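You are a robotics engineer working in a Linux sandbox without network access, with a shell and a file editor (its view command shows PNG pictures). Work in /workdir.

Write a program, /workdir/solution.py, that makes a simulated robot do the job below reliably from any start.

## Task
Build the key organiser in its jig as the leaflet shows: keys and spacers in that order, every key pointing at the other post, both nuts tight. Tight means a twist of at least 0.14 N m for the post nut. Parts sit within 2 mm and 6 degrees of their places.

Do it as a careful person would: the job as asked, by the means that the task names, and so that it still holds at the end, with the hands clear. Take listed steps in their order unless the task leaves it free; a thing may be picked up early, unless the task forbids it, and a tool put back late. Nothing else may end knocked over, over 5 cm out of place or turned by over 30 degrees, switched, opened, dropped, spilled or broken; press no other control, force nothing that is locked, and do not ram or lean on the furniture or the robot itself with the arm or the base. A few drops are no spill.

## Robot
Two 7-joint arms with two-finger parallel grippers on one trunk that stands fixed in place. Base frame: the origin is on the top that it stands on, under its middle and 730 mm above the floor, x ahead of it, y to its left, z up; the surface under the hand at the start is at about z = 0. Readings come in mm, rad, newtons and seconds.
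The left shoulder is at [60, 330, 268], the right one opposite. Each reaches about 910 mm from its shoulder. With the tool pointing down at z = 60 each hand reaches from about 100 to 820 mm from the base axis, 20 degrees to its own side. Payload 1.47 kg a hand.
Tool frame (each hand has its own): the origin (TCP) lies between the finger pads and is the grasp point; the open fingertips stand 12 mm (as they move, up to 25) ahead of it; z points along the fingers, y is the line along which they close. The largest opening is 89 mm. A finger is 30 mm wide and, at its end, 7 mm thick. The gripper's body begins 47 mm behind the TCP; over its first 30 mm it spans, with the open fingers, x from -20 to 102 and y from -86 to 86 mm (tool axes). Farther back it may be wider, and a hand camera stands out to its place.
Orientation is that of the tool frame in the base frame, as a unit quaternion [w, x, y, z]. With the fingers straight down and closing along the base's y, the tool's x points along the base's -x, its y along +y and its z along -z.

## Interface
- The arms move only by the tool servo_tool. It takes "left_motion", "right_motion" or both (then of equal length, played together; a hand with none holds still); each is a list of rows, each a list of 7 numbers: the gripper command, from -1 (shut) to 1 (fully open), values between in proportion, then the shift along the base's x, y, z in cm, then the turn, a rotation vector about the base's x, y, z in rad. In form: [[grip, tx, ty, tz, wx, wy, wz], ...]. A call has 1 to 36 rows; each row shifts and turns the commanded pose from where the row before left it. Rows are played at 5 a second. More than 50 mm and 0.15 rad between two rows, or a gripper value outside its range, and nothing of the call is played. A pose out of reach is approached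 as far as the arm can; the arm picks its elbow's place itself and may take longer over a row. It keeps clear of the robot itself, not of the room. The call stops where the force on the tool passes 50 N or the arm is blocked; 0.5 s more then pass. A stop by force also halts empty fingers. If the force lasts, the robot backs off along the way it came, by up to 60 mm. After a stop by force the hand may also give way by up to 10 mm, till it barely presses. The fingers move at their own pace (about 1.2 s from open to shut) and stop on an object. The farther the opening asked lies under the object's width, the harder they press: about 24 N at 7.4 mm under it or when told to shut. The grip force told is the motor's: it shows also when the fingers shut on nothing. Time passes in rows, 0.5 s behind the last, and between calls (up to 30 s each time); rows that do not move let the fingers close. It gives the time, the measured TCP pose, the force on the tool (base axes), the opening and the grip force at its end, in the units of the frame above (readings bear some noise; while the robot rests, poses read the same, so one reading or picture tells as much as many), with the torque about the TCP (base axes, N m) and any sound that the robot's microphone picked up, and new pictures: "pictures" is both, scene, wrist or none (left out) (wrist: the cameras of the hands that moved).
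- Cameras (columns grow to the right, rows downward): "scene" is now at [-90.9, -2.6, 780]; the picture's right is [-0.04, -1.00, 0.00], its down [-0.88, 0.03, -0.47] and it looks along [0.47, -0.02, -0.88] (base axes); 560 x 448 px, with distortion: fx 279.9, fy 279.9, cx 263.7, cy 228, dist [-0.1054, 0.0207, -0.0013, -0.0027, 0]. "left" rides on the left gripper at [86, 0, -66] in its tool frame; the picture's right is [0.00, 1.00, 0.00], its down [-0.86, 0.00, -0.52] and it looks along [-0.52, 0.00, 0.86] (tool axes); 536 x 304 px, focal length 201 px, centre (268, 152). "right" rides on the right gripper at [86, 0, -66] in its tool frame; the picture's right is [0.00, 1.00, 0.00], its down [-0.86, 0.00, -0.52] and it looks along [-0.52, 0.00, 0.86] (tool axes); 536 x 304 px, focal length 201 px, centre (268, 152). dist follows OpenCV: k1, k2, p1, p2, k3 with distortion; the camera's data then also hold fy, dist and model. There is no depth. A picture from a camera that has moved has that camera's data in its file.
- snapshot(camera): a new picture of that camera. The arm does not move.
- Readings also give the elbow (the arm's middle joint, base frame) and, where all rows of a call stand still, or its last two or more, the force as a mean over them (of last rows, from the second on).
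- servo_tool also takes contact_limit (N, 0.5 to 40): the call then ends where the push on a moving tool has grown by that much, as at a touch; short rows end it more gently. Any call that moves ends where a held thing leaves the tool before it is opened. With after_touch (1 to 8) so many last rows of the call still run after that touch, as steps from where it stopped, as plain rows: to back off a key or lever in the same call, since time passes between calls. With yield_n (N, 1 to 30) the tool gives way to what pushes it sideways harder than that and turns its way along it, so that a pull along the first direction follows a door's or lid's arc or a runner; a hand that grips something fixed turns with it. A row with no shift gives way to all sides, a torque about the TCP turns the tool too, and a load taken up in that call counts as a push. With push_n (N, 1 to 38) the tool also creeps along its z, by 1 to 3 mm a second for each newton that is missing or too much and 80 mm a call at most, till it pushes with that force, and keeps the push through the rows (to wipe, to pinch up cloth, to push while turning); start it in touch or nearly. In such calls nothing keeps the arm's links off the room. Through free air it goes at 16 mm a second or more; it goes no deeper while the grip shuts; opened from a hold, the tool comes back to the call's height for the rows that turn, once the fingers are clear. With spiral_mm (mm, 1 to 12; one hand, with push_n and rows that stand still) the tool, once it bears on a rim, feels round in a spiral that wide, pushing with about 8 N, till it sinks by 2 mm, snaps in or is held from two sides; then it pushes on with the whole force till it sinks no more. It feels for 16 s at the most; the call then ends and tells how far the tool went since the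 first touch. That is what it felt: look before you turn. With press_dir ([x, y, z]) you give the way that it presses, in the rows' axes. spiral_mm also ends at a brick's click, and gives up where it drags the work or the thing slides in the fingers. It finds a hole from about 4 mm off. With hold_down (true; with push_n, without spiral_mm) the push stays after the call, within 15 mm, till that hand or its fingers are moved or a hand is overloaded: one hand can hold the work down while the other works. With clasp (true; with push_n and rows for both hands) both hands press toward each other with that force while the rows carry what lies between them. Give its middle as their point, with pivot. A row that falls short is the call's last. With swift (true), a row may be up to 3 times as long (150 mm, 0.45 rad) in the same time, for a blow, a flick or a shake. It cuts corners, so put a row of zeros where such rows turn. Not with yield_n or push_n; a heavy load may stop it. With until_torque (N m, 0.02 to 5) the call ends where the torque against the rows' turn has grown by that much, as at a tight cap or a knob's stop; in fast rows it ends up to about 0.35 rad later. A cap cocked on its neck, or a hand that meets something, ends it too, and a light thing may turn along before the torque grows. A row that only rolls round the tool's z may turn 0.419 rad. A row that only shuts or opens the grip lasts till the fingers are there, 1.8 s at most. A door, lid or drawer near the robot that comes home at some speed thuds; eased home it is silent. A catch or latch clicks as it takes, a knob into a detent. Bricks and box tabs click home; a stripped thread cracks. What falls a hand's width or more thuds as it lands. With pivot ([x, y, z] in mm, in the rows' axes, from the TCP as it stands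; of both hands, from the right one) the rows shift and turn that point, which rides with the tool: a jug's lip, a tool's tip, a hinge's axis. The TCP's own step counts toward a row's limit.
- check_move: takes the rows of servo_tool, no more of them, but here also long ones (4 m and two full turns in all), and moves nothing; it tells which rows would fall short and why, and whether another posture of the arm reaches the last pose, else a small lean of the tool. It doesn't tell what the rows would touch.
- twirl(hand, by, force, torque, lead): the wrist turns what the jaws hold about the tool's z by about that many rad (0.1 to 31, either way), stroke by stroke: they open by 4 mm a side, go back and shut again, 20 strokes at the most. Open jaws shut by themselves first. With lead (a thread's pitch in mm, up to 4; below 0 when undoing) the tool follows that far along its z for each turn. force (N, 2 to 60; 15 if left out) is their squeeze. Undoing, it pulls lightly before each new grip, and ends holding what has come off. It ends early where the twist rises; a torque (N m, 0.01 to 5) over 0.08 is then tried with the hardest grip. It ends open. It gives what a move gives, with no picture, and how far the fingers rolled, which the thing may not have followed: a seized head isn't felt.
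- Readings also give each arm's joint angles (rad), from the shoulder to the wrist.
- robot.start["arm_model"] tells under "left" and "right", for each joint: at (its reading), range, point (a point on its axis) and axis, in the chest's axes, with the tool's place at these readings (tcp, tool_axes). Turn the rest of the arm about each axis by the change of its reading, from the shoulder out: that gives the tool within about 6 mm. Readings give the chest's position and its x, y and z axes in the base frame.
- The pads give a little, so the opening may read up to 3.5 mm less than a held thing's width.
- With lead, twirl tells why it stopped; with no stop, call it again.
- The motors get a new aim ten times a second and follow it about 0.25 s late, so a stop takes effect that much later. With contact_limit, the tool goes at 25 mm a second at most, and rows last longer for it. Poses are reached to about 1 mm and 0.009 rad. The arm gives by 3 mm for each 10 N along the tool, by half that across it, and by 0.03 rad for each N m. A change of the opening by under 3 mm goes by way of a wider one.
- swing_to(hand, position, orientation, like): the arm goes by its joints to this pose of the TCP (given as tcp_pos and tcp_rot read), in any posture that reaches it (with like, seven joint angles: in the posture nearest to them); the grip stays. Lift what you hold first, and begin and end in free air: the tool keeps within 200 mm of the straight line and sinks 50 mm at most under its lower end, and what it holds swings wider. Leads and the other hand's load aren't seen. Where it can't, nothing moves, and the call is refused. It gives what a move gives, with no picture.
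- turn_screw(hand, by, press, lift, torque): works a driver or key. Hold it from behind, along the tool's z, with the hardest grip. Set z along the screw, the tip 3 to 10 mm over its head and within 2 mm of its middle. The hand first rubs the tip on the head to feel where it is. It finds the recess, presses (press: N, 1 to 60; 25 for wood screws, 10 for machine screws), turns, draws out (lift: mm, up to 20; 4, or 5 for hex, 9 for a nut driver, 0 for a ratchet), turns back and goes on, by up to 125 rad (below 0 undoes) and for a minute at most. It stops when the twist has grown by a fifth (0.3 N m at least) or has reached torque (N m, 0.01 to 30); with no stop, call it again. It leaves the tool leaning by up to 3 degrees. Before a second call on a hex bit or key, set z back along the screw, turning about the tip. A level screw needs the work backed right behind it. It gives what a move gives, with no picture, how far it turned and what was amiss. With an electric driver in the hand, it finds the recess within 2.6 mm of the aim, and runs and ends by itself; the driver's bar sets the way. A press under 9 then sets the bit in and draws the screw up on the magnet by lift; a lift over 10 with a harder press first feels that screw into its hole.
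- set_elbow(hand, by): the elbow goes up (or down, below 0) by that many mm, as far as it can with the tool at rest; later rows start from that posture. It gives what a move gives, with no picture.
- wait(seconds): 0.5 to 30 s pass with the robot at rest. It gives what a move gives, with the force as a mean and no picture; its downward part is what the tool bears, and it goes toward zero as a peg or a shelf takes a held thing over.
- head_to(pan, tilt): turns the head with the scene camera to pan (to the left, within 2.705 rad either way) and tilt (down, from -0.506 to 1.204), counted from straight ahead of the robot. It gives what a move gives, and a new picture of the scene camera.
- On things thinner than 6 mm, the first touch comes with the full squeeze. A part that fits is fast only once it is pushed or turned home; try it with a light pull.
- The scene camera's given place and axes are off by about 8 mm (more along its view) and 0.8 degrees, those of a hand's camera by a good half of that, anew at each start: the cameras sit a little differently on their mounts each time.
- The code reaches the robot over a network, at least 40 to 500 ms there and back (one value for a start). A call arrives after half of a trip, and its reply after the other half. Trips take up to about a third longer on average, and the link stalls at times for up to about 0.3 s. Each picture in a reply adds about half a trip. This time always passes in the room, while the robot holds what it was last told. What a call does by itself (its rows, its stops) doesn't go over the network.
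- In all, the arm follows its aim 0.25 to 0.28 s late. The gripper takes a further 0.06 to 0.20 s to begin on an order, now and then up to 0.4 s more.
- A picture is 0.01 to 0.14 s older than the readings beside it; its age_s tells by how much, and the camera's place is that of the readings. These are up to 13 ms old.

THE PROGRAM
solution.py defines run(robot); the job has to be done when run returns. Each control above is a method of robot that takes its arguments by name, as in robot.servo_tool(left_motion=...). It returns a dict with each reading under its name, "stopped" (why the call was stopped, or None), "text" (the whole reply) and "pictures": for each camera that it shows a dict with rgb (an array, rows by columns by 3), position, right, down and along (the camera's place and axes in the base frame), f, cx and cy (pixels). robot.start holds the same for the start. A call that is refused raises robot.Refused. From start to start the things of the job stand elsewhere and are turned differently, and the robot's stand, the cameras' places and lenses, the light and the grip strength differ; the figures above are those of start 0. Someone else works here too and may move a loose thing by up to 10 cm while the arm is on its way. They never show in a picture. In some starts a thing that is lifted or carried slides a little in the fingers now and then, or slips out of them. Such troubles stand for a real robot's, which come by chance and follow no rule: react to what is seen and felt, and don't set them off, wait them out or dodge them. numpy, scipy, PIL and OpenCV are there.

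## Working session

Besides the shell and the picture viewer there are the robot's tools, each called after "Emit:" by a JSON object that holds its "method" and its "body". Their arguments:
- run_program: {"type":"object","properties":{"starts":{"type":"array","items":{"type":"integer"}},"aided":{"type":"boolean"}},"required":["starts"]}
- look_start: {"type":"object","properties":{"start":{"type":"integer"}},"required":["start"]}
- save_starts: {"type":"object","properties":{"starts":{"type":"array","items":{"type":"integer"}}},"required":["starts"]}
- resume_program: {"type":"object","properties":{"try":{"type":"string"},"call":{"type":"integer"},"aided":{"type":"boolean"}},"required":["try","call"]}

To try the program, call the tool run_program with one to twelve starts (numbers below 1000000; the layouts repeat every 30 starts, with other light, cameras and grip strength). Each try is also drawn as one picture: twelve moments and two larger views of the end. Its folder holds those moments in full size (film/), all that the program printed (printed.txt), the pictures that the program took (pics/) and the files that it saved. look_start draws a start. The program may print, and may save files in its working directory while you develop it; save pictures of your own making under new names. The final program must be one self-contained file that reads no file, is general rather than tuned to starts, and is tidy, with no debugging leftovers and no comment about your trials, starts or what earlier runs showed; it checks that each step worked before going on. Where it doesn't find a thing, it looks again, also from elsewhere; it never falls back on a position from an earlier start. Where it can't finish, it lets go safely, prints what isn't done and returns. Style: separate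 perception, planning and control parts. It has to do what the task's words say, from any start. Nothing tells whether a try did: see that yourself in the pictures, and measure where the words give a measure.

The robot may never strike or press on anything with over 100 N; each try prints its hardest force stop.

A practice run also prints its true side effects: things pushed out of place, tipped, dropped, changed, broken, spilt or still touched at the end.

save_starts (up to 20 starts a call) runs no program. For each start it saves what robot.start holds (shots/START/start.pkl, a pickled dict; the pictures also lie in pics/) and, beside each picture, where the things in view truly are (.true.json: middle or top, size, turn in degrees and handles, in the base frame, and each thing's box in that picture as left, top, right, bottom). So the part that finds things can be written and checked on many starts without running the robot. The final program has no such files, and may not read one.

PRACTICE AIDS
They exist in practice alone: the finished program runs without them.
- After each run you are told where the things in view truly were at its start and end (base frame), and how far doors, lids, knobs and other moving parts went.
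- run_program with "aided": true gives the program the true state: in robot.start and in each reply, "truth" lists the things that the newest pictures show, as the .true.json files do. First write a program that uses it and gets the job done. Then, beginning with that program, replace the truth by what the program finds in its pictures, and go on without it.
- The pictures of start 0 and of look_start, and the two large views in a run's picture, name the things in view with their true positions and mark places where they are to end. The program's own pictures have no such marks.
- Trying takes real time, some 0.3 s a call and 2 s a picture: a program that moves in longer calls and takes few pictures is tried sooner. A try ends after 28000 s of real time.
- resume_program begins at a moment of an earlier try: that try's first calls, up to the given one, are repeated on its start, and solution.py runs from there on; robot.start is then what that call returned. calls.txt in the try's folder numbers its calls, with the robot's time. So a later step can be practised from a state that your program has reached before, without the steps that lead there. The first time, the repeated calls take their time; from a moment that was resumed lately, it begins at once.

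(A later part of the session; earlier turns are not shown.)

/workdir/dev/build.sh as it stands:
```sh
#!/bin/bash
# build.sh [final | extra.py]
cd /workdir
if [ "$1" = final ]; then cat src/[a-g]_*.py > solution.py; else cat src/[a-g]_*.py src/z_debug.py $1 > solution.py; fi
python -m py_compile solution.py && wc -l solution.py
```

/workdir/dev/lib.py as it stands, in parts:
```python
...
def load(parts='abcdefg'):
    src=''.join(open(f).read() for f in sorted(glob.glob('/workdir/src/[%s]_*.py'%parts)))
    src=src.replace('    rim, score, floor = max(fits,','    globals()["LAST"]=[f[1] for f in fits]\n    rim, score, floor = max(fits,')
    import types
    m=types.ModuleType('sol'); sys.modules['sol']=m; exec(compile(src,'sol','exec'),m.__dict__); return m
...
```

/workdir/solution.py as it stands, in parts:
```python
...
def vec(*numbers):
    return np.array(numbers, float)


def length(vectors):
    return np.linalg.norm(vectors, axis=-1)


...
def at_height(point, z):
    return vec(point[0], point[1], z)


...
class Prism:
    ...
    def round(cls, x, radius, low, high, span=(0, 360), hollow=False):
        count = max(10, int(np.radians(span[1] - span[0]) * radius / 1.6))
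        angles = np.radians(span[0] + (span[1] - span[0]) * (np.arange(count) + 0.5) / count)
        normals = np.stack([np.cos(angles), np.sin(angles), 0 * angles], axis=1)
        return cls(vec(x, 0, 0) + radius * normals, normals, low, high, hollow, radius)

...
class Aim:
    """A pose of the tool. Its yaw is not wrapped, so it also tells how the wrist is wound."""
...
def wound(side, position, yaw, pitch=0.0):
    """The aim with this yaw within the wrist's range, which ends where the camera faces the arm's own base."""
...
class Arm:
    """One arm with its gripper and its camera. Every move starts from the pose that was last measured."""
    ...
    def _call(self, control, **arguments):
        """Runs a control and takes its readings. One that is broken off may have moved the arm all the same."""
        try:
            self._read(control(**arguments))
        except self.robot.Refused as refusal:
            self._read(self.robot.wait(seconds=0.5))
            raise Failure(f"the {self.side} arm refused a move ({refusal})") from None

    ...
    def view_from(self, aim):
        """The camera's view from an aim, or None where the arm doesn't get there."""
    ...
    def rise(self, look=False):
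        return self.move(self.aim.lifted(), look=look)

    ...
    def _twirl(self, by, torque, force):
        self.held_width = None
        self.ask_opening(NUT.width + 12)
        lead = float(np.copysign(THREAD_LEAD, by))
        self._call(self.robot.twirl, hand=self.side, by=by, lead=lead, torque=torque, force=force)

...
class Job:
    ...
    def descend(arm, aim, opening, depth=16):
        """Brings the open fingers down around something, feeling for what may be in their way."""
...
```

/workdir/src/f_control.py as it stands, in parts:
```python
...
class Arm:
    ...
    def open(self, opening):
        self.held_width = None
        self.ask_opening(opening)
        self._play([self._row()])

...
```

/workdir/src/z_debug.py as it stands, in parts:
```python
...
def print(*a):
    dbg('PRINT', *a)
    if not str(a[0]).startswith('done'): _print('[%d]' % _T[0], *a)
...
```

Emit:
{"method": "resume_program", "body": {"try": "034_start166", "call": 687, "aided": true}}

```text
start 166: the program ran to its end; ended at 1391 s after 61 calls; force stops 0; side effects: none; picture: runs/037_start166/film.png
truly, at the start (base frame, mm): house key middle [360.0, 278.0, 25.0], turned -90.0 degrees; key spacer middle [360.0, -194.0, 25.0], turned -90.0 degrees; house key middle [240.0, 178.0, 25.0], turned -90.0 degrees; key spacer middle [360.0, -249.0, 25.0], turned -90.0 degrees; house key middle [360.0, 178.0, 25.0], turned -90.0 degrees; key spacer middle [360.0, -304.0, 25.0], turned -90.0 degrees; house key middle [240.0, 278.0, 25.0], turned -90.0 degrees; key spacer middle [300.0, -221.0, 25.0], turned -90.0 degrees; house key middle [300.0, 228.0, 25.0], turned -90.0 degrees; key spacer middle [300.0, -276.0, 25.0], turned -90.0 degrees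; organiser cover middle [205.0, -4.0, 25.0], turned -90.0 degrees; post nut middle [249.0, -174.0, 20.0], turned 45.0 degrees; post nut middle [204.0, -293.0, 20.0], turned -61.0 degrees; key organiser leaflet middle [574.0, 34.0, 133.0], turned -90.0 degrees; organiser back middle [295.0, -21.0, 52.0], turned -90.0 degrees; key organiser work board middle [300.0, -4.0, 19.0], turned -90.0 degrees
truly, at the end (base frame, mm): house key middle [295.0, 11.0, 41.0], turned -90.0 degrees; key spacer middle [296.0, -36.0, 41.0], turned -90.0 degrees; key spacer middle [295.0, 29.0, 45.0], turned -90.0 degrees; house key middle [295.0, 11.0, 49.0], turned -90.0 degrees; key spacer middle [295.0, -35.0, 57.0], turned -91.0 degrees; organiser cover middle [296.0, -3.0, 61.0], turned -90.0 degrees; post nut middle [295.0, -35.0, 68.0], turned 1.0 degrees; post nut middle [295.0, 29.0, 68.0], turned 11.0 degrees; organiser back middle [295.0, -21.0, 51.0], turned -90.0 degrees; key organiser work board middle [300.0, -4.0, 19.0], turned -90.0 degrees; key organiser leaflet middle [574.0, 34.0, 133.0], turned -90.0 degrees; label feeder middle [196.0, 811.0, 38.0], turned -90.0 degrees
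se key [0.0, 15.0, 41.0] -90.0 0; spacer [1.0, -32.0, 41.0] -90.0 0; se key [0.0, -14.0, 45.0] 89.0 0; spacer [1.0, 32.0, 45.0] -90.0 0; se key [0.0, 14.0, 49.0] -90.0 0; spacer [1.0, -31.0, 49.0] -92.0 0; se key [0.0, -14.0, 53.0] 90.0 0; spacer [0.0, 32.0, 53.0] -90.0 0; se key [0.0, 14.0, 57.0] -90.0 0; spacer [0.0, -31.0, 57.0] -92.0 0;  cover [1.0, 0.0, 61.0] -90.0 0; 
nut [[1.0], (0.14, True, [1.0]), (0.17, True, [1.0])]
nut [[11.0], (0.14, True, [11.0]), (0.17, True, [11.0])]
```

Emit:
{"method": "resume_program", "body": {"try": "034_start170", "call": 573, "aided": true}}

```text
start 170: the program ran to its end; ended at 1252 s after 45 calls; force stops 0; side effects: none; picture: runs/038_start170/film.png
truly, at the start (base frame, mm): house key middle [410.0, 228.0, 25.0], turned -90.0 degrees; key spacer middle [410.0, -244.0, 25.0], turned -90.0 degrees; house key middle [290.0, 128.0, 25.0], turned -90.0 degrees; key spacer middle [410.0, -299.0, 25.0], turned -90.0 degrees; house key middle [410.0, 128.0, 25.0], turned -90.0 degrees; key spacer middle [410.0, -354.0, 25.0], turned -90.0 degrees; house key middle [290.0, 228.0, 25.0], turned -90.0 degrees; key spacer middle [350.0, -271.0, 25.0], turned -90.0 degrees; house key middle [350.0, 178.0, 25.0], turned -90.0 degrees; key spacer middle [350.0, -326.0, 25.0], turned -90.0 degrees; organiser cover middle [255.0, -54.0, 25.0], turned -90.0 degrees; post nut middle [332.0, -221.0, 20.0], turned -106.0 degrees; post nut middle [262.0, -312.0, 20.0], turned -79.0 degrees; organiser back middle [345.0, -71.0, 52.0], turned -90.0 degrees; key organiser work board middle [350.0, -54.0, 19.0], turned -90.0 degrees; key organiser leaflet middle [625.0, -100.0, 133.0], turned -90.0 degrees
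truly, at the end (base frame, mm): house key middle [345.0, -40.0, 41.0], turned -89.0 degrees; key spacer middle [346.0, -86.0, 41.0], turned -89.0 degrees; house key middle [345.0, -68.0, 45.0], turned 90.0 degrees; key spacer middle [345.0, -21.0, 45.0], turned -91.0 degrees; house key middle [345.0, -40.0, 49.0], turned -90.0 degrees; key spacer middle [345.0, -22.0, 53.0], turned -92.0 degrees; house key middle [346.0, -67.0, 53.0], turned 90.0 degrees; key spacer middle [346.0, -86.0, 49.0], turned -91.0 degrees; house key middle [345.0, -39.0, 57.0], turned -89.0 degrees; key spacer middle [345.0, -86.0, 57.0], turned -91.0 degrees; organiser cover middle [346.0, -54.0, 61.0], turned -90.0 degrees; post nut middle [345.0, -86.0, 68.0], turned -137.0 degrees; post nut middle [345.0, -22.0, 68.0], turned -173.0 degrees; organiser back middle [345.0, -71.0, 51.0], turned -90.0 degrees; key organiser work board middle [350.0, -54.0, 19.0], turned -90.0 degrees; key organiser leaflet middle [625.0, -100.0, 133.0], turned -90.0 degrees
se key [0.0, 14.0, 41.0] -89.0 0; spacer [1.0, -32.0, 41.0] -89.0 0; se key [0.0, -14.0, 45.0] 90.0 0; spacer [0.0, 33.0, 45.0] -91.0 0; se key [0.0, 14.0, 49.0] -90.0 0; spacer [1.0, -32.0, 49.0] -91.0 0; se key [0.0, -13.0, 53.0] 90.0 0; spacer [0.0, 32.0, 53.0] -92.0 0; se key [0.0, 14.0, 57.0] -89.0 0; spacer [0.0, -32.0, 57.0] -90.0 0;  cover [1.0, 0.0, 61.0] -90.0 0; 
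nut [[-136.0], (0.14, True, [-137.0]), (0.17, True, [-137.0])]
nut [[-172.0], (0.14, True, [-172.0]), (0.17, True, [-173.0])]
```

Emit:
{"method": "resume_program", "body": {"try": "034_start164", "call": 627, "aided": true}}

```text
start 164: the program ran to its end; ended at 1233 s after 47 calls; force stops 0; side effects: none; picture: runs/039_start164/film.png
truly, at the start (base frame, mm): house key middle [360.0, 278.0, 25.0], turned -90.0 degrees; key spacer middle [360.0, -194.0, 25.0], turned -90.0 degrees; house key middle [240.0, 178.0, 25.0], turned -90.0 degrees; key spacer middle [360.0, -249.0, 25.0], turned -90.0 degrees; house key middle [360.0, 178.0, 25.0], turned -90.0 degrees; key spacer middle [360.0, -304.0, 25.0], turned -90.0 degrees; house key middle [240.0, 278.0, 25.0], turned -90.0 degrees; key spacer middle [300.0, -221.0, 25.0], turned -90.0 degrees; house key middle [300.0, 228.0, 25.0], turned -90.0 degrees; key spacer middle [300.0, -276.0, 25.0], turned -90.0 degrees; organiser cover middle [205.0, -4.0, 25.0], turned -90.0 degrees; post nut middle [114.0, -168.0, 10.0], turned 89.0 degrees; post nut middle [248.0, -293.0, 20.0], turned 178.0 degrees; key organiser leaflet middle [569.0, 72.0, 133.0], turned -91.0 degrees; organiser back middle [295.0, -21.0, 52.0], turned -90.0 degrees; key organiser work board middle [300.0, -4.0, 19.0], turned -90.0 degrees
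truly, at the end (base frame, mm): house key middle [296.0, 11.0, 41.0], turned -89.0 degrees; key spacer middle [295.0, -35.0, 41.0], turned -89.0 degrees; house key middle [295.0, 11.0, 49.0], turned -89.0 degrees; key spacer middle [295.0, 29.0, 45.0], turned -89.0 degrees; organiser cover middle [295.0, -3.0, 61.0], turned -91.0 degrees; post nut middle [295.0, 28.0, 68.0], turned -76.0 degrees; post nut middle [295.0, -36.0, 68.0], turned 22.0 degrees; organiser back middle [295.0, -21.0, 51.0], turned -90.0 degrees; key organiser work board middle [300.0, -4.0, 19.0], turned -90.0 degrees; key organiser leaflet middle [569.0, 72.0, 133.0], turned -91.0 degrees; label feeder middle [196.0, 811.0, 38.0], turned -90.0 degrees
se key [1.0, 15.0, 41.0] -89.0 0; spacer [0.0, -32.0, 41.0] -89.0 0; se key [1.0, -13.0, 45.0] 90.0 0; spacer [0.0, 33.0, 45.0] -89.0 0; se key [0.0, 15.0, 49.0] -89.0 0; spacer [0.0, -31.0, 49.0] -92.0 0; se key [1.0, -13.0, 53.0] 90.0 0; spacer [0.0, 33.0, 53.0] -91.0 0; se key [0.0, 14.0, 57.0] -89.0 0; spacer [0.0, -31.0, 57.0] -96.0 0;  cover [0.0, 1.0, 61.0] -91.0 0; 
nut [[23.0], (0.14, True, [23.0]), (0.17, True, [23.0])]
nut [[-73.0], (0.14, True, [-74.0]), (0.17, True, [-76.0])]
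```

```bash
cd /workdir && dev/build.sh final && md5sum solution.py /tmp/final_v1.py
```

```text
1930 solution.py
7af926c8e8cd098fa5cda1a0acb89cb4  solution.py
7af926c8e8cd098fa5cda1a0acb89cb4  /tmp/final_v1.py
```

```bash
cd /workdir && for s in 162 163 164 165 166 167 168 169 170 171 172 173; do echo "$s: $(awk 'NR>1 && /twirl/{printf "%s(%.0fs) ", $1, $2-p} {p=$2}' runs/034_start$s/calls.txt)"; done; echo; tail -n 48 runs/034_start170/calls.txt | tr '\n' '|'; echo; ls runs/038_start170; head -n 3 runs/038_start170/calls.txt; wc -l runs/038_start170/calls.txt; grep twirl runs/038_start170/calls.txt; head -n 5 runs/038_start170/log.txt | cut -c1-200; ls runs/034_start170/pics | tail -n 12
```

```text
162: 620(62s) 621(60s) 622(24s) 728(62s) 729(79s) 739(15s) 747(14s) 
163: 507(62s) 508(58s) 515(39s) 622(63s) 623(60s) 624(26s) 639(14s) 647(13s) 
164: 521(61s) 522(69s) 523(29s) 603(62s) 604(70s) 605(24s) 613(16s) 620(14s) 
165: 515(62s) 516(60s) 517(32s) 611(61s) 612(70s) 613(21s) 626(14s) 635(14s) 
166: 552(61s) 553(70s) 554(24s) 660(61s) 661(70s) 662(21s) 672(10s) 673(21s) 681(12s) 682(26s) 
167: 513(62s) 514(60s) 515(32s) 562(61s) 563(60s) 564(25s) 571(20s) 572(21s) 582(16s) 
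168: 525(62s) 526(60s) 527(24s) 566(62s) 567(70s) 568(20s) 581(17s) 592(14s) 
169: 682(61s) 683(60s) 684(27s) 697(12s) 801(62s) 802(60s) 803(25s) 811(12s) 817(14s) 823(13s) 
170: 509(61s) 510(60s) 511(33s) 549(61s) 550(60s) 551(25s) 558(20s) 559(21s) 567(21s) 568(21s) 
171: 509(61s) 510(69s) 511(24s) 552(61s) 553(69s) 554(23s) 566(9s) 567(21s) 577(10s) 578(24s) 
172: 571(61s) 572(60s) 573(33s) 617(62s) 618(60s) 619(33s) 631(13s) 642(17s) 
173: 501(62s) 502(60s) 503(28s) 513(13s) 611(64s) 612(61s) 613(26s) 622(14s) 631(16s) 

526 886.4 s servo_tool|527 887.7 s servo_tool|528 888.6 s servo_tool|529 889.7 s servo_tool|530 892.4 s servo_tool|531 893.4 s servo_tool|532 894.4 s servo_tool|533 895.3 s servo_tool|534 898.0 s servo_tool|535 899.0 s servo_tool|536 899.9 s servo_tool|537 900.8 s servo_tool|538 901.7 s servo_tool|539 902.6 s servo_tool|540 903.5 s servo_tool|541 904.4 s servo_tool|542 905.3 s servo_tool|543 906.3 s servo_tool|544 907.2 s servo_tool|545 908.1 s servo_tool|546 909.0 s servo_tool|547 909.9 s servo_tool|548 910.8 s servo_tool|549 972.0 s twirl|550 1031.7 s twirl|551 1057.1 s twirl|552 1058.5 s servo_tool|553 1059.8 s servo_tool|554 1065.4 s servo_tool|555 1066.3 s servo_tool|556 1068.4 s servo_tool|557 1069.3 s servo_tool|558 1089.6 s twirl|559 1110.6 s twirl|560 1112.1 s servo_tool|561 1113.0 s servo_tool|562 1119.1 s servo_tool|563 1120.0 s servo_tool|564 1122.3 s servo_tool|565 1123.2 s servo_tool|566 1124.1 s servo_tool|567 1144.8 s twirl|568 1166.2 s twirl|569 1167.7 s servo_tool|570 1168.7 s servo_tool|571 1170.3 s servo_tool|572 1171.2 s servo_tool|573 1174.3 s servo_tool|
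calls.txt
film
film.png
log.txt
pics
pics.pkl
printed.txt
solution.py
1 4.9 s servo_tool
2 8.2 s servo_tool
3 8.4 s check_move
618 runs/038_start170/calls.txt
509 760.3 s twirl
510 820.5 s twirl
511 854.5 s twirl
549 957.0 s twirl
550 1026.8 s twirl
551 1052.2 s twirl
558 1075.1 s twirl
559 1097.4 s twirl
567 1131.7 s twirl
568 1144.3 s twirl
590 1185.7 s twirl
599 1207.5 s twirl
609 1229.9 s twirl
616 1250.4 s twirl
[1185.7]   STOP right the twist at the wrist rose to the torque asked for [344.6 -85.5  90.4] [ 0.2 -0.6  0.5]
[1185.7] _twirl 3 0.14 60 [ 0.2 -0.6  0.5] [0.01, -0.01, 0.02] [344.6 -85.5  90.4] -104 0.19 2 30.6 (14s)
[1207.5]   STOP right the twist at the wrist rose to the torque asked for [344.6 -86.1  90.7] [0.8 0.1 0.4]
[1207.5] _twirl 3 0.17 60 [0.8 0.1 0.4] [-0.01, -0.01, 0.0] [344.6 -86.1  90.7] -105 0.19 2 30.3 (13s)
[1229.9]   STOP right the twist at the wrist rose to the torque asked for [345.  -21.5  90.7] [-0.2  0.   0.3]
562_right.json
562_right.png
564_right.json
564_right.png
566_right.json
566_right.png
568_right.json
568_right.png
580_right.json
580_right.png
605_right.json
605_right.png
```

```bash
cd /workdir && for r in 035_start169 037_start166 038_start170 039_start164; do echo $r; head -n 2 runs/$r/calls.txt; grep -m1 "" runs/$r/log.txt | cut -c1-120; done; ls runs/*/log.txt | wc -l; grep -h "_twirl" runs/033_start140/log.txt | cut -c1-200; ls -d runs/01* runs/02* | sed 's/_start.*//' | uniq -c | tr '\n' ' '; grep -l "tighten 0.08" runs/*/printed.txt
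```

```text
035_start169
1 4.1 s servo_tool
2 7.2 s servo_tool
[1325.7] open 0 20.0 [345.2 -85.   90.7] [ 0.   0.2 -0.1] (1s)
037_start166
1 4.2 s servo_tool
2 7.3 s servo_tool
[1306.4]   STOP right the twist at the wrist rose to the torque asked for [294.6 -35.5  91.1] [ 0.7  0.  -0.7]
038_start170
1 4.9 s servo_tool
2 8.2 s servo_tool
[1185.7]   STOP right the twist at the wrist rose to the torque asked for [344.6 -85.5  90.4] [ 0.2 -0.6  0.5]
039_start164
1 3.8 s servo_tool
2 6.9 s servo_tool
[1161.3]   STOP right the twist at the wrist rose to the torque asked for [294.8 -36.1  90.5] [0.6 0.3 0.2]
139
[1035.5] _twirl 31 0.19 15 [ 0.6 -1.  -0.5] [0.01, -0.01, 0.01] [344.9 -85.2  91.3] -340 20.07 7 29.2 (63s)
[1060.9] _twirl 25.93 0.19 15 [-0.2 -0.9 -0.5] [0.0, -0.02, 0.0] [344.2 -85.   90.8] -312 2.65 3 29.2 (25s)
[1172.6] _twirl 31 0.19 15 [0.1 1.1 0.5] [-0.01, -0.02, -0.02] [345.1 -20.9  91.5] -309 19.9 7 30.7 (63s)
[1251.0] _twirl 26.1 0.19 15 [-0.1  0.2 -0.2] [-0.01, 0.0, 0.01] [345.8 -21.9  91.4] -243 18.01 8 30.5 (78s)
[1279.1] _twirl 3 0.25 60 [-0.4 -0.2  0.9] [-0.02, 0.02, 0.0] [345.4 -84.9  90. ] -114 0.19 2 29.3 (14s)
[1304.2] _twirl 3 0.25 60 [ 1.1  0.1 -0.4] [0.01, 0.0, 0.02] [344.4 -21.2  89.9] -113 0.21 2 30.4 (14s)
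      1 runs/010       4 runs/011       3 runs/012      12 runs/013       8 runs/014       1 runs/015      12 runs/016      12 runs/017       1 runs/018      10 runs/019       1 runs/020       1 runs/021      12 runs/022      12 runs/023       1 runs/024       1 runs/025       1 runs/026       1 runs/027      12 runs/028       8 runs/029 runs/015_start74/printed.txt
```

```bash
cd /workdir && cut -c1-260 runs/015_start74/printed.txt | head -40; echo; grep -h "_twirl 3 \|STOP right" runs/033_*/log.txt runs/030_*/log.txt runs/023_*/log.txt | grep STOP | sed 's/^\[ *[0-9.]*\] *//; s/\[.*//' | sort | uniq -c | sort -rn | head; echo; grep -h -B1 "_twirl 3 0.15" runs/033_*/log.txt runs/030_*/log.txt runs/023_*/log.txt | cut -c1-190 | head -40
```

```text
second nut [(1.0, 68.0), (134.0, 68.0)] 28.1
tighten 0.08 rolled -1.4 stopped in row 3 (right hand): the torque grew by the amount [0.0, -0.01, -0.01] [(1.0, 68.0), (133.0, 68.0)]
tighten 0.11 rolled -0.6 stopped in row 3 (right hand): the torque grew by the amount [0.03, 0.0, -0.02] [(1.0, 68.0), (133.0, 68.0)]
tighten 0.14 rolled -10.3  [0.01, 0.01, 0.07] [(0.0, 68.0), (133.0, 68.0)]
tighten 0.17 rolled -6.9 stopped in row 9 (right hand): the torque grew by the amount [0.01, 0.01, -0.03] [(0.0, 68.0), (133.0, 68.0)]
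tighten 0.2 rolled -1.2 stopped in row 3 (right hand): the torque grew by the amount [-0.03, -0.02, 0.02] [(0.0, 68.0), (133.0, 68.0)]
tighten 0.24 rolled -1.1 stopped in row 4 (right hand): the torque grew by the amount [-0.02, 0.01, -0.08] [(0.0, 68.0), (133.0, 68.0)]
first nut [(0.0, 68.0), (133.0, 68.0)]
twirl 0.14 ('the twist at the wrist rose to the torque asked for', 0.035, 2, []) [294.2 -36.4  90.9] [(0.0, 68.0), (134.0, 68.0)]
twirl 0.17 ('the twist at the wrist rose to the torque asked for', 0.035, 2, []) [294.2 -36.3  90.2] [(0.0, 68.0), (134.0, 68.0)]
twirl 0.2 ('the twist at the wrist rose to the torque asked for', 0.559, 2, []) [294.2 -34.4  90.8] [(0.0, 68.0), (130.0, 68.0)]
1]
right_force: [1.0, 0.2, 0.2]
right_mean force: [0.12, -0.15, -0.02]
right_ft_torque: [0.01, 0.0, 0.0]
right_grip_width: 29.5
right_finger_force: 0.0
right_joint angles: [2.377, -0.632, -1.478, 2.501, -0.843, 0.909, 0.031]
right_elbow: [217.0, -410.2, 504.0]
chest position: [-0.1, 0.1, 268.1]
chest axes: [[1.0, 0.0, 0.0], [0.0, 1.0, 0.0], [0.0, 0.0, 1.0]]
head pan, tilt: [0.028, 1.117]
stops so far: 1
fingers rolled: 0.559
strokes: 2
stopped: the twist at the wrist rose to the torque asked for
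twirl 0.23 ('the twist at the wrist rose to the torque asked for', 0.035, 2, []) [294.7 -35.6  90.2] [(0.0, 68.0), (125.0, 68.0)]
twirl 0.26 ('the twist at the wrist rose to the torque asked for', 0.035, 2, []) [294.7 -35.3  90.7] [(0.0, 68.0), (124.0, 68.0)]
twirl 0.3 ('', 3.002, 3, []) [293.9 -34.9  90.8] [(0.0, 68.0), (122.0, 68.0)]
twirl 0.35 ('', 3.002, 2, []) [294.8 -36.   90.8] [(-1.0, 68.0), (121.0, 68.0)]
twirl 0.4 ('', 3.002, 2, []) [294.4 -35.2  90.1] [(-1.0, 68.0), (120.0, 68.0)]
twirl 0.5 ('', 3.002, 2, []) [295.  -35.5  90.6] [(-1.0, 68.0), (119.0, 68.0)]

    141 STOP right the twist at the wrist rose to the torque asked for 
      2 STOP right the grip shut on nothing 
      1 STOP right the jaws are shut, and hold nothing 
      1 STOP right stopped in row 5 (right hand): the force on the tool passed its limit at 50 N (the readings are from after the stop); the commanded pose is now the me 
      1 STOP right it turns too hard, or the strokes slip, at about 0.05 N m 

[2224.6]   STOP right the twist at the wrist rose to the torque asked for [330.7 -35.1  89.5] [-0.2  0.1  0.1]
[2224.6] _twirl 3 0.15 60 [-0.2  0.1  0.1] [0.04, 0.0, -0.05] [330.7 -35.1  89.5] -285 0.3 2 30.7 (14s)
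--
[2273.5]   STOP right the twist at the wrist rose to the torque asked for [331.9  29.4  89. ] [ 0.8 -0.1  0.7]
[2273.5] _twirl 3 0.15 60 [ 0.8 -0.1  0.7] [0.05, 0.0, -0.01] [331.9  29.4  89. ] -164 0.3 2 30.3 (14s)
--
[1490.4]   STOP right the twist at the wrist rose to the torque asked for [332.7 -85.1  89.7] [0.8 0.4 0.2]
[1490.4] _twirl 3 0.15 60 [0.8 0.4 0.2] [0.04, -0.01, 0.0] [332.7 -85.1  89.7] -280 0.19 2 30.4 (13s)
--
[1541.3]   STOP right the twist at the wrist rose to the torque asked for [334.6 -21.2  89.4] [-0.1  0.1 -0.3]
[1541.3] _twirl 3 0.15 60 [-0.1  0.1 -0.3] [0.0, -0.02, 0.03] [334.6 -21.2  89.4] -168 0.38 2 30.3 (22s)
--
[1341.6]   STOP right the twist at the wrist rose to the torque asked for [346.  -20.9  89.5] [-0.3 -0.1 -0.5]
[1341.6] _twirl 3 0.15 60 [-0.3 -0.1 -0.5] [0.01, 0.0, 0.02] [346.  -20.9  89.5] -144 0.04 2 30.5 (21s)
--
[1924.9]   STOP right the twist at the wrist rose to the torque asked for [294.9 -35.5  90.1] [ 0.1 -0.8 -1. ]
[1924.9] _twirl 3 0.15 60 [ 0.1 -0.8 -1. ] [0.01, 0.0, -0.03] [294.9 -35.5  90.1] -144 0.02 2 30.5 (22s)
--
[1156.1]   STOP right the twist at the wrist rose to the torque asked for [345.   14.7  88.6] [-0.3 -0.4  1.1]
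[1156.1] _twirl 3 0.15 60 [-0.3 -0.4  1.1] [0.01, -0.01, -0.03] [345.   14.7  88.6] -147 0.04 2 30.8 (21s)
--
[1200.4]   STOP right the twist at the wrist rose to the torque asked for [344.9  78.   89.3] [-0.6  0.4 -0.7]
[1200.4] _twirl 3 0.15 60 [-0.6  0.4 -0.7] [-0.01, -0.02, 0.03] [344.9  78.   89.3] -162 0.3 2 30.5 (14s)
--
[1237.9]   STOP right the twist at the wrist rose to the torque asked for [295.2 -86.8  89.6] [-0.2  0.1  0.2]
[1237.9] _twirl 3 0.15 60 [-0.2  0.1  0.2] [-0.01, -0.01, 0.01] [295.2 -86.8  89.6] -269 0.04 2 29.7 (13s)
--
[1284.0]   STOP right the twist at the wrist rose to the torque asked for [295.5 -21.7  90.1] [ 0.  -0.8 -0.4]
[1284.0] _twirl 3 0.15 60 [ 0.  -0.8 -0.4] [0.04, 0.0, -0.01] [295.5 -21.7  90.1] -155 0.19 2 29.8 (21s)
--
[1094.5]   STOP right the twist at the wrist rose to the torque asked for [ 345.1 -136.7   89.3] [ 0.4 -0.3  0.1]
[1094.5] _twirl 3 0.15 60 [ 0.4 -0.3  0.1] [0.0, -0.04, -0.01] [ 345.1 -136.7   89.3] -277 0.19 2 30.6 (13s)
--
[1137.2]   STOP right the twist at the wrist rose to the torque asked for [345.4 -71.6  89.8] [-0.7 -0.8 -0.5]
[1137.2] _twirl 3 0.15 60 [-0.7 -0.8 -0.5] [0.02, 0.01, 0.02] [345.4 -71.6  89.8] -284 0.3 2 30.5 (20s)
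```

```bash
cd /workdir && python - <<'E'
import glob, json, numpy as np, cv2
from PIL import Image
B={162:(295,-54),163:(345,46),164:(295,-4),165:(295,-4),166:(295,-4),167:(345,-54),168:(295,-54),169:(345,-54),170:(345,-54),171:(295,-4),172:(295,-4),173:(345,-4)}
def proj(d,p):
    q=np.array(p,float)-d['position']; z=q@np.array(d['along'])
    return np.array([d['cx']+d['f']*(q@np.array(d['right']))/z, d['cy']+d['f']*(q@np.array(d['down']))/z]), z
rows=[]
for s,(x,y) in B.items():
    fs=sorted(glob.glob(f'runs/034_start{s}/pics/*.png'))
    tiles=[]
    ds=[(f,json.load(open(f[:-4]+'.json'))) for f in fs if 'scene' not in f]
    if s==162: print(ds[-1][1].keys())
    # the last left picture of the stack before the cover is fetched, and the very last picture
    lefts=[(f,d) for f,d in ds if 'left' in f and abs(d['position'][2]-182)<12 and abs(abs(d['position'][0]-x)-75)<14]
    for f,d in (lefts[-1], ds[-1]):
        im=np.array(Image.open(f).convert('RGB'))
        c,z=proj(d,(x,y,55)); r=int(62*d['f']/z)
        t=cv2.getRectSubPix(im,(2*r,2*r),tuple(map(float,c)))
        t=cv2.resize(t,(300,300),interpolation=cv2.INTER_CUBIC)
        cv2.putText(t,f"{s} {f.split('/')[-1][:-4]}",(4,16),0,0.5,(255,255,0),1); tiles.append(t)
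    rows.append(np.concatenate(tiles,1))
Image.fromarray(np.concatenate([np.concatenate(rows[i*3:i*3+3],1) for i in range(4)],0)).save('/tmp/stacks.png')
E
```

```text
dict_keys(['position', 'right', 'down', 'along', 'f', 'cx', 'cy', 'age_s'])
```

View /tmp/stacks.png

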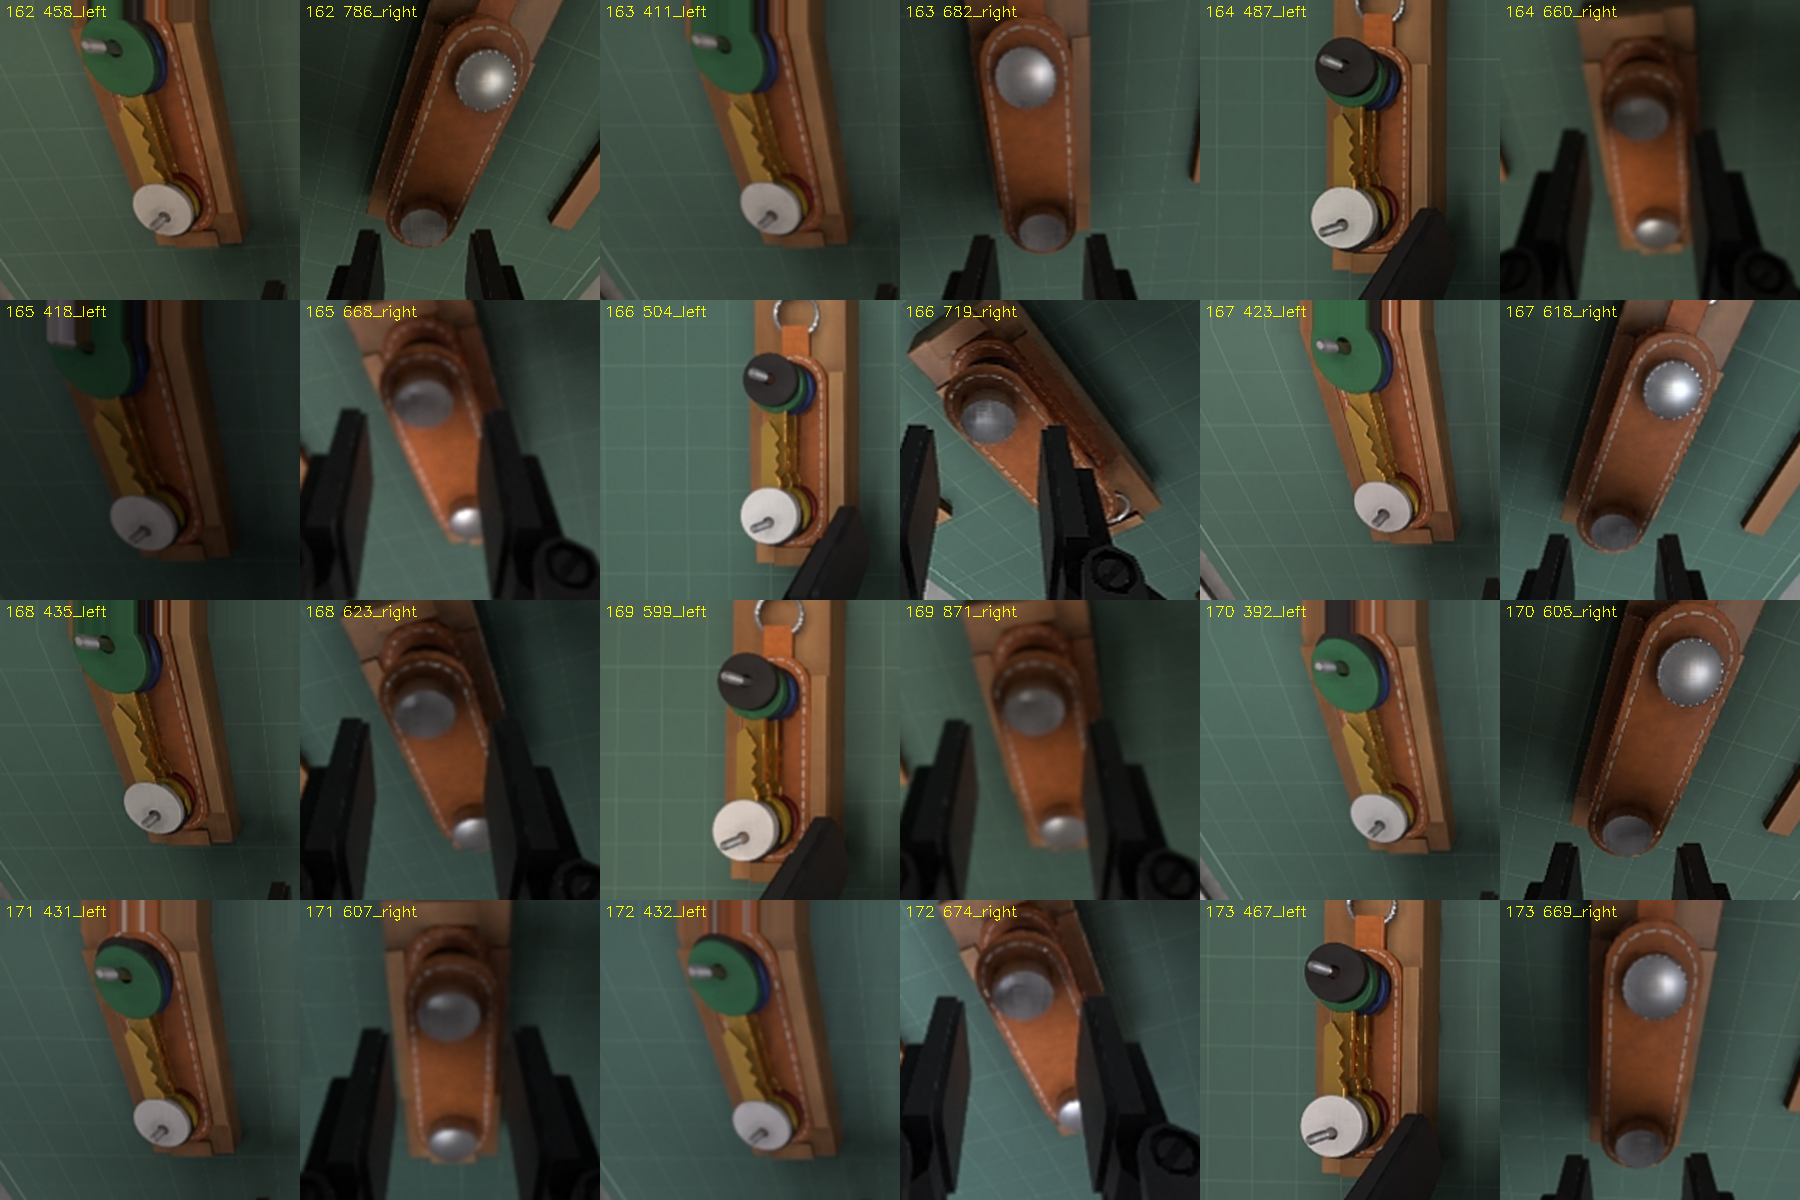

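```bash
cd /workdir && cat > dev/x_tail.py <<'E'


_job_run = run
_say = print
def print(*a):
    if not str(a[0]).startswith('done'): _say(*a)
def run(robot):
    _job_run(robot)
    if not robot.start.get('truth'): return
    arm = Arm(robot, 'right'); arm._call(robot.wait, seconds=0.5)
    truth = robot.snapshot(camera='scene')['truth']
    nuts = sorted((np.array(t['centre']) for t in truth if t['name'] == 'post nut'), key=lambda c: c[1])
    mid = (nuts[0] + nuts[1]) / 2
    seen = {}
    for dx, dy, z, yaw, pitch in ((-75, 0, 62, 0, -20), (-75, 30, 62, 0, -20), (-75, -30, 62, 0, -20)):
        v = arm.view_from(wound('right', vec(mid[0] + dx, mid[1] + dy, z), yaw, pitch))
        for t in (arm.reply['truth'] if v else []):
            if t['name'] in ('house key', 'key spacer', 'organiser cover'):
                seen[(t['centre'][2], t['name'])] = t
        if len(seen) >= 11: break
    _say('; '.join('%s %s %d' % (n.split()[1], (np.array(t['centre']) - at_height(mid, 0)).round(1).tolist(), t['yaw']) for (z, n), t in sorted(seen.items())))
    def yaw_of(c):
        return [t['yaw'] for t in robot.snapshot(camera='right').get('truth') or [] if t['name'] == 'post nut' and length(np.array(t['centre']) - c) < 5]
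    for c in nuts:
        arm.rise(); Job.descend(arm, Aim(vec(c[0], c[1], 68 - 2.5 + 25.2), -90.0), 32)
        before = yaw_of(c)
        arm._twirl(3, 0.15, 60)
        _say('nut', before, '->', yaw_of(c), 'took 0.15:', 'torque asked' in (arm.reply['stopped'] or ''))
    arm.rise()
E
cat /tmp/final_v1.py dev/x_tail.py > solution.py && python -m py_compile solution.py && uptime
```

```text
 12:17:10 up 18:51,  0 users,  load average: 0.05, 0.03, 0.00
```

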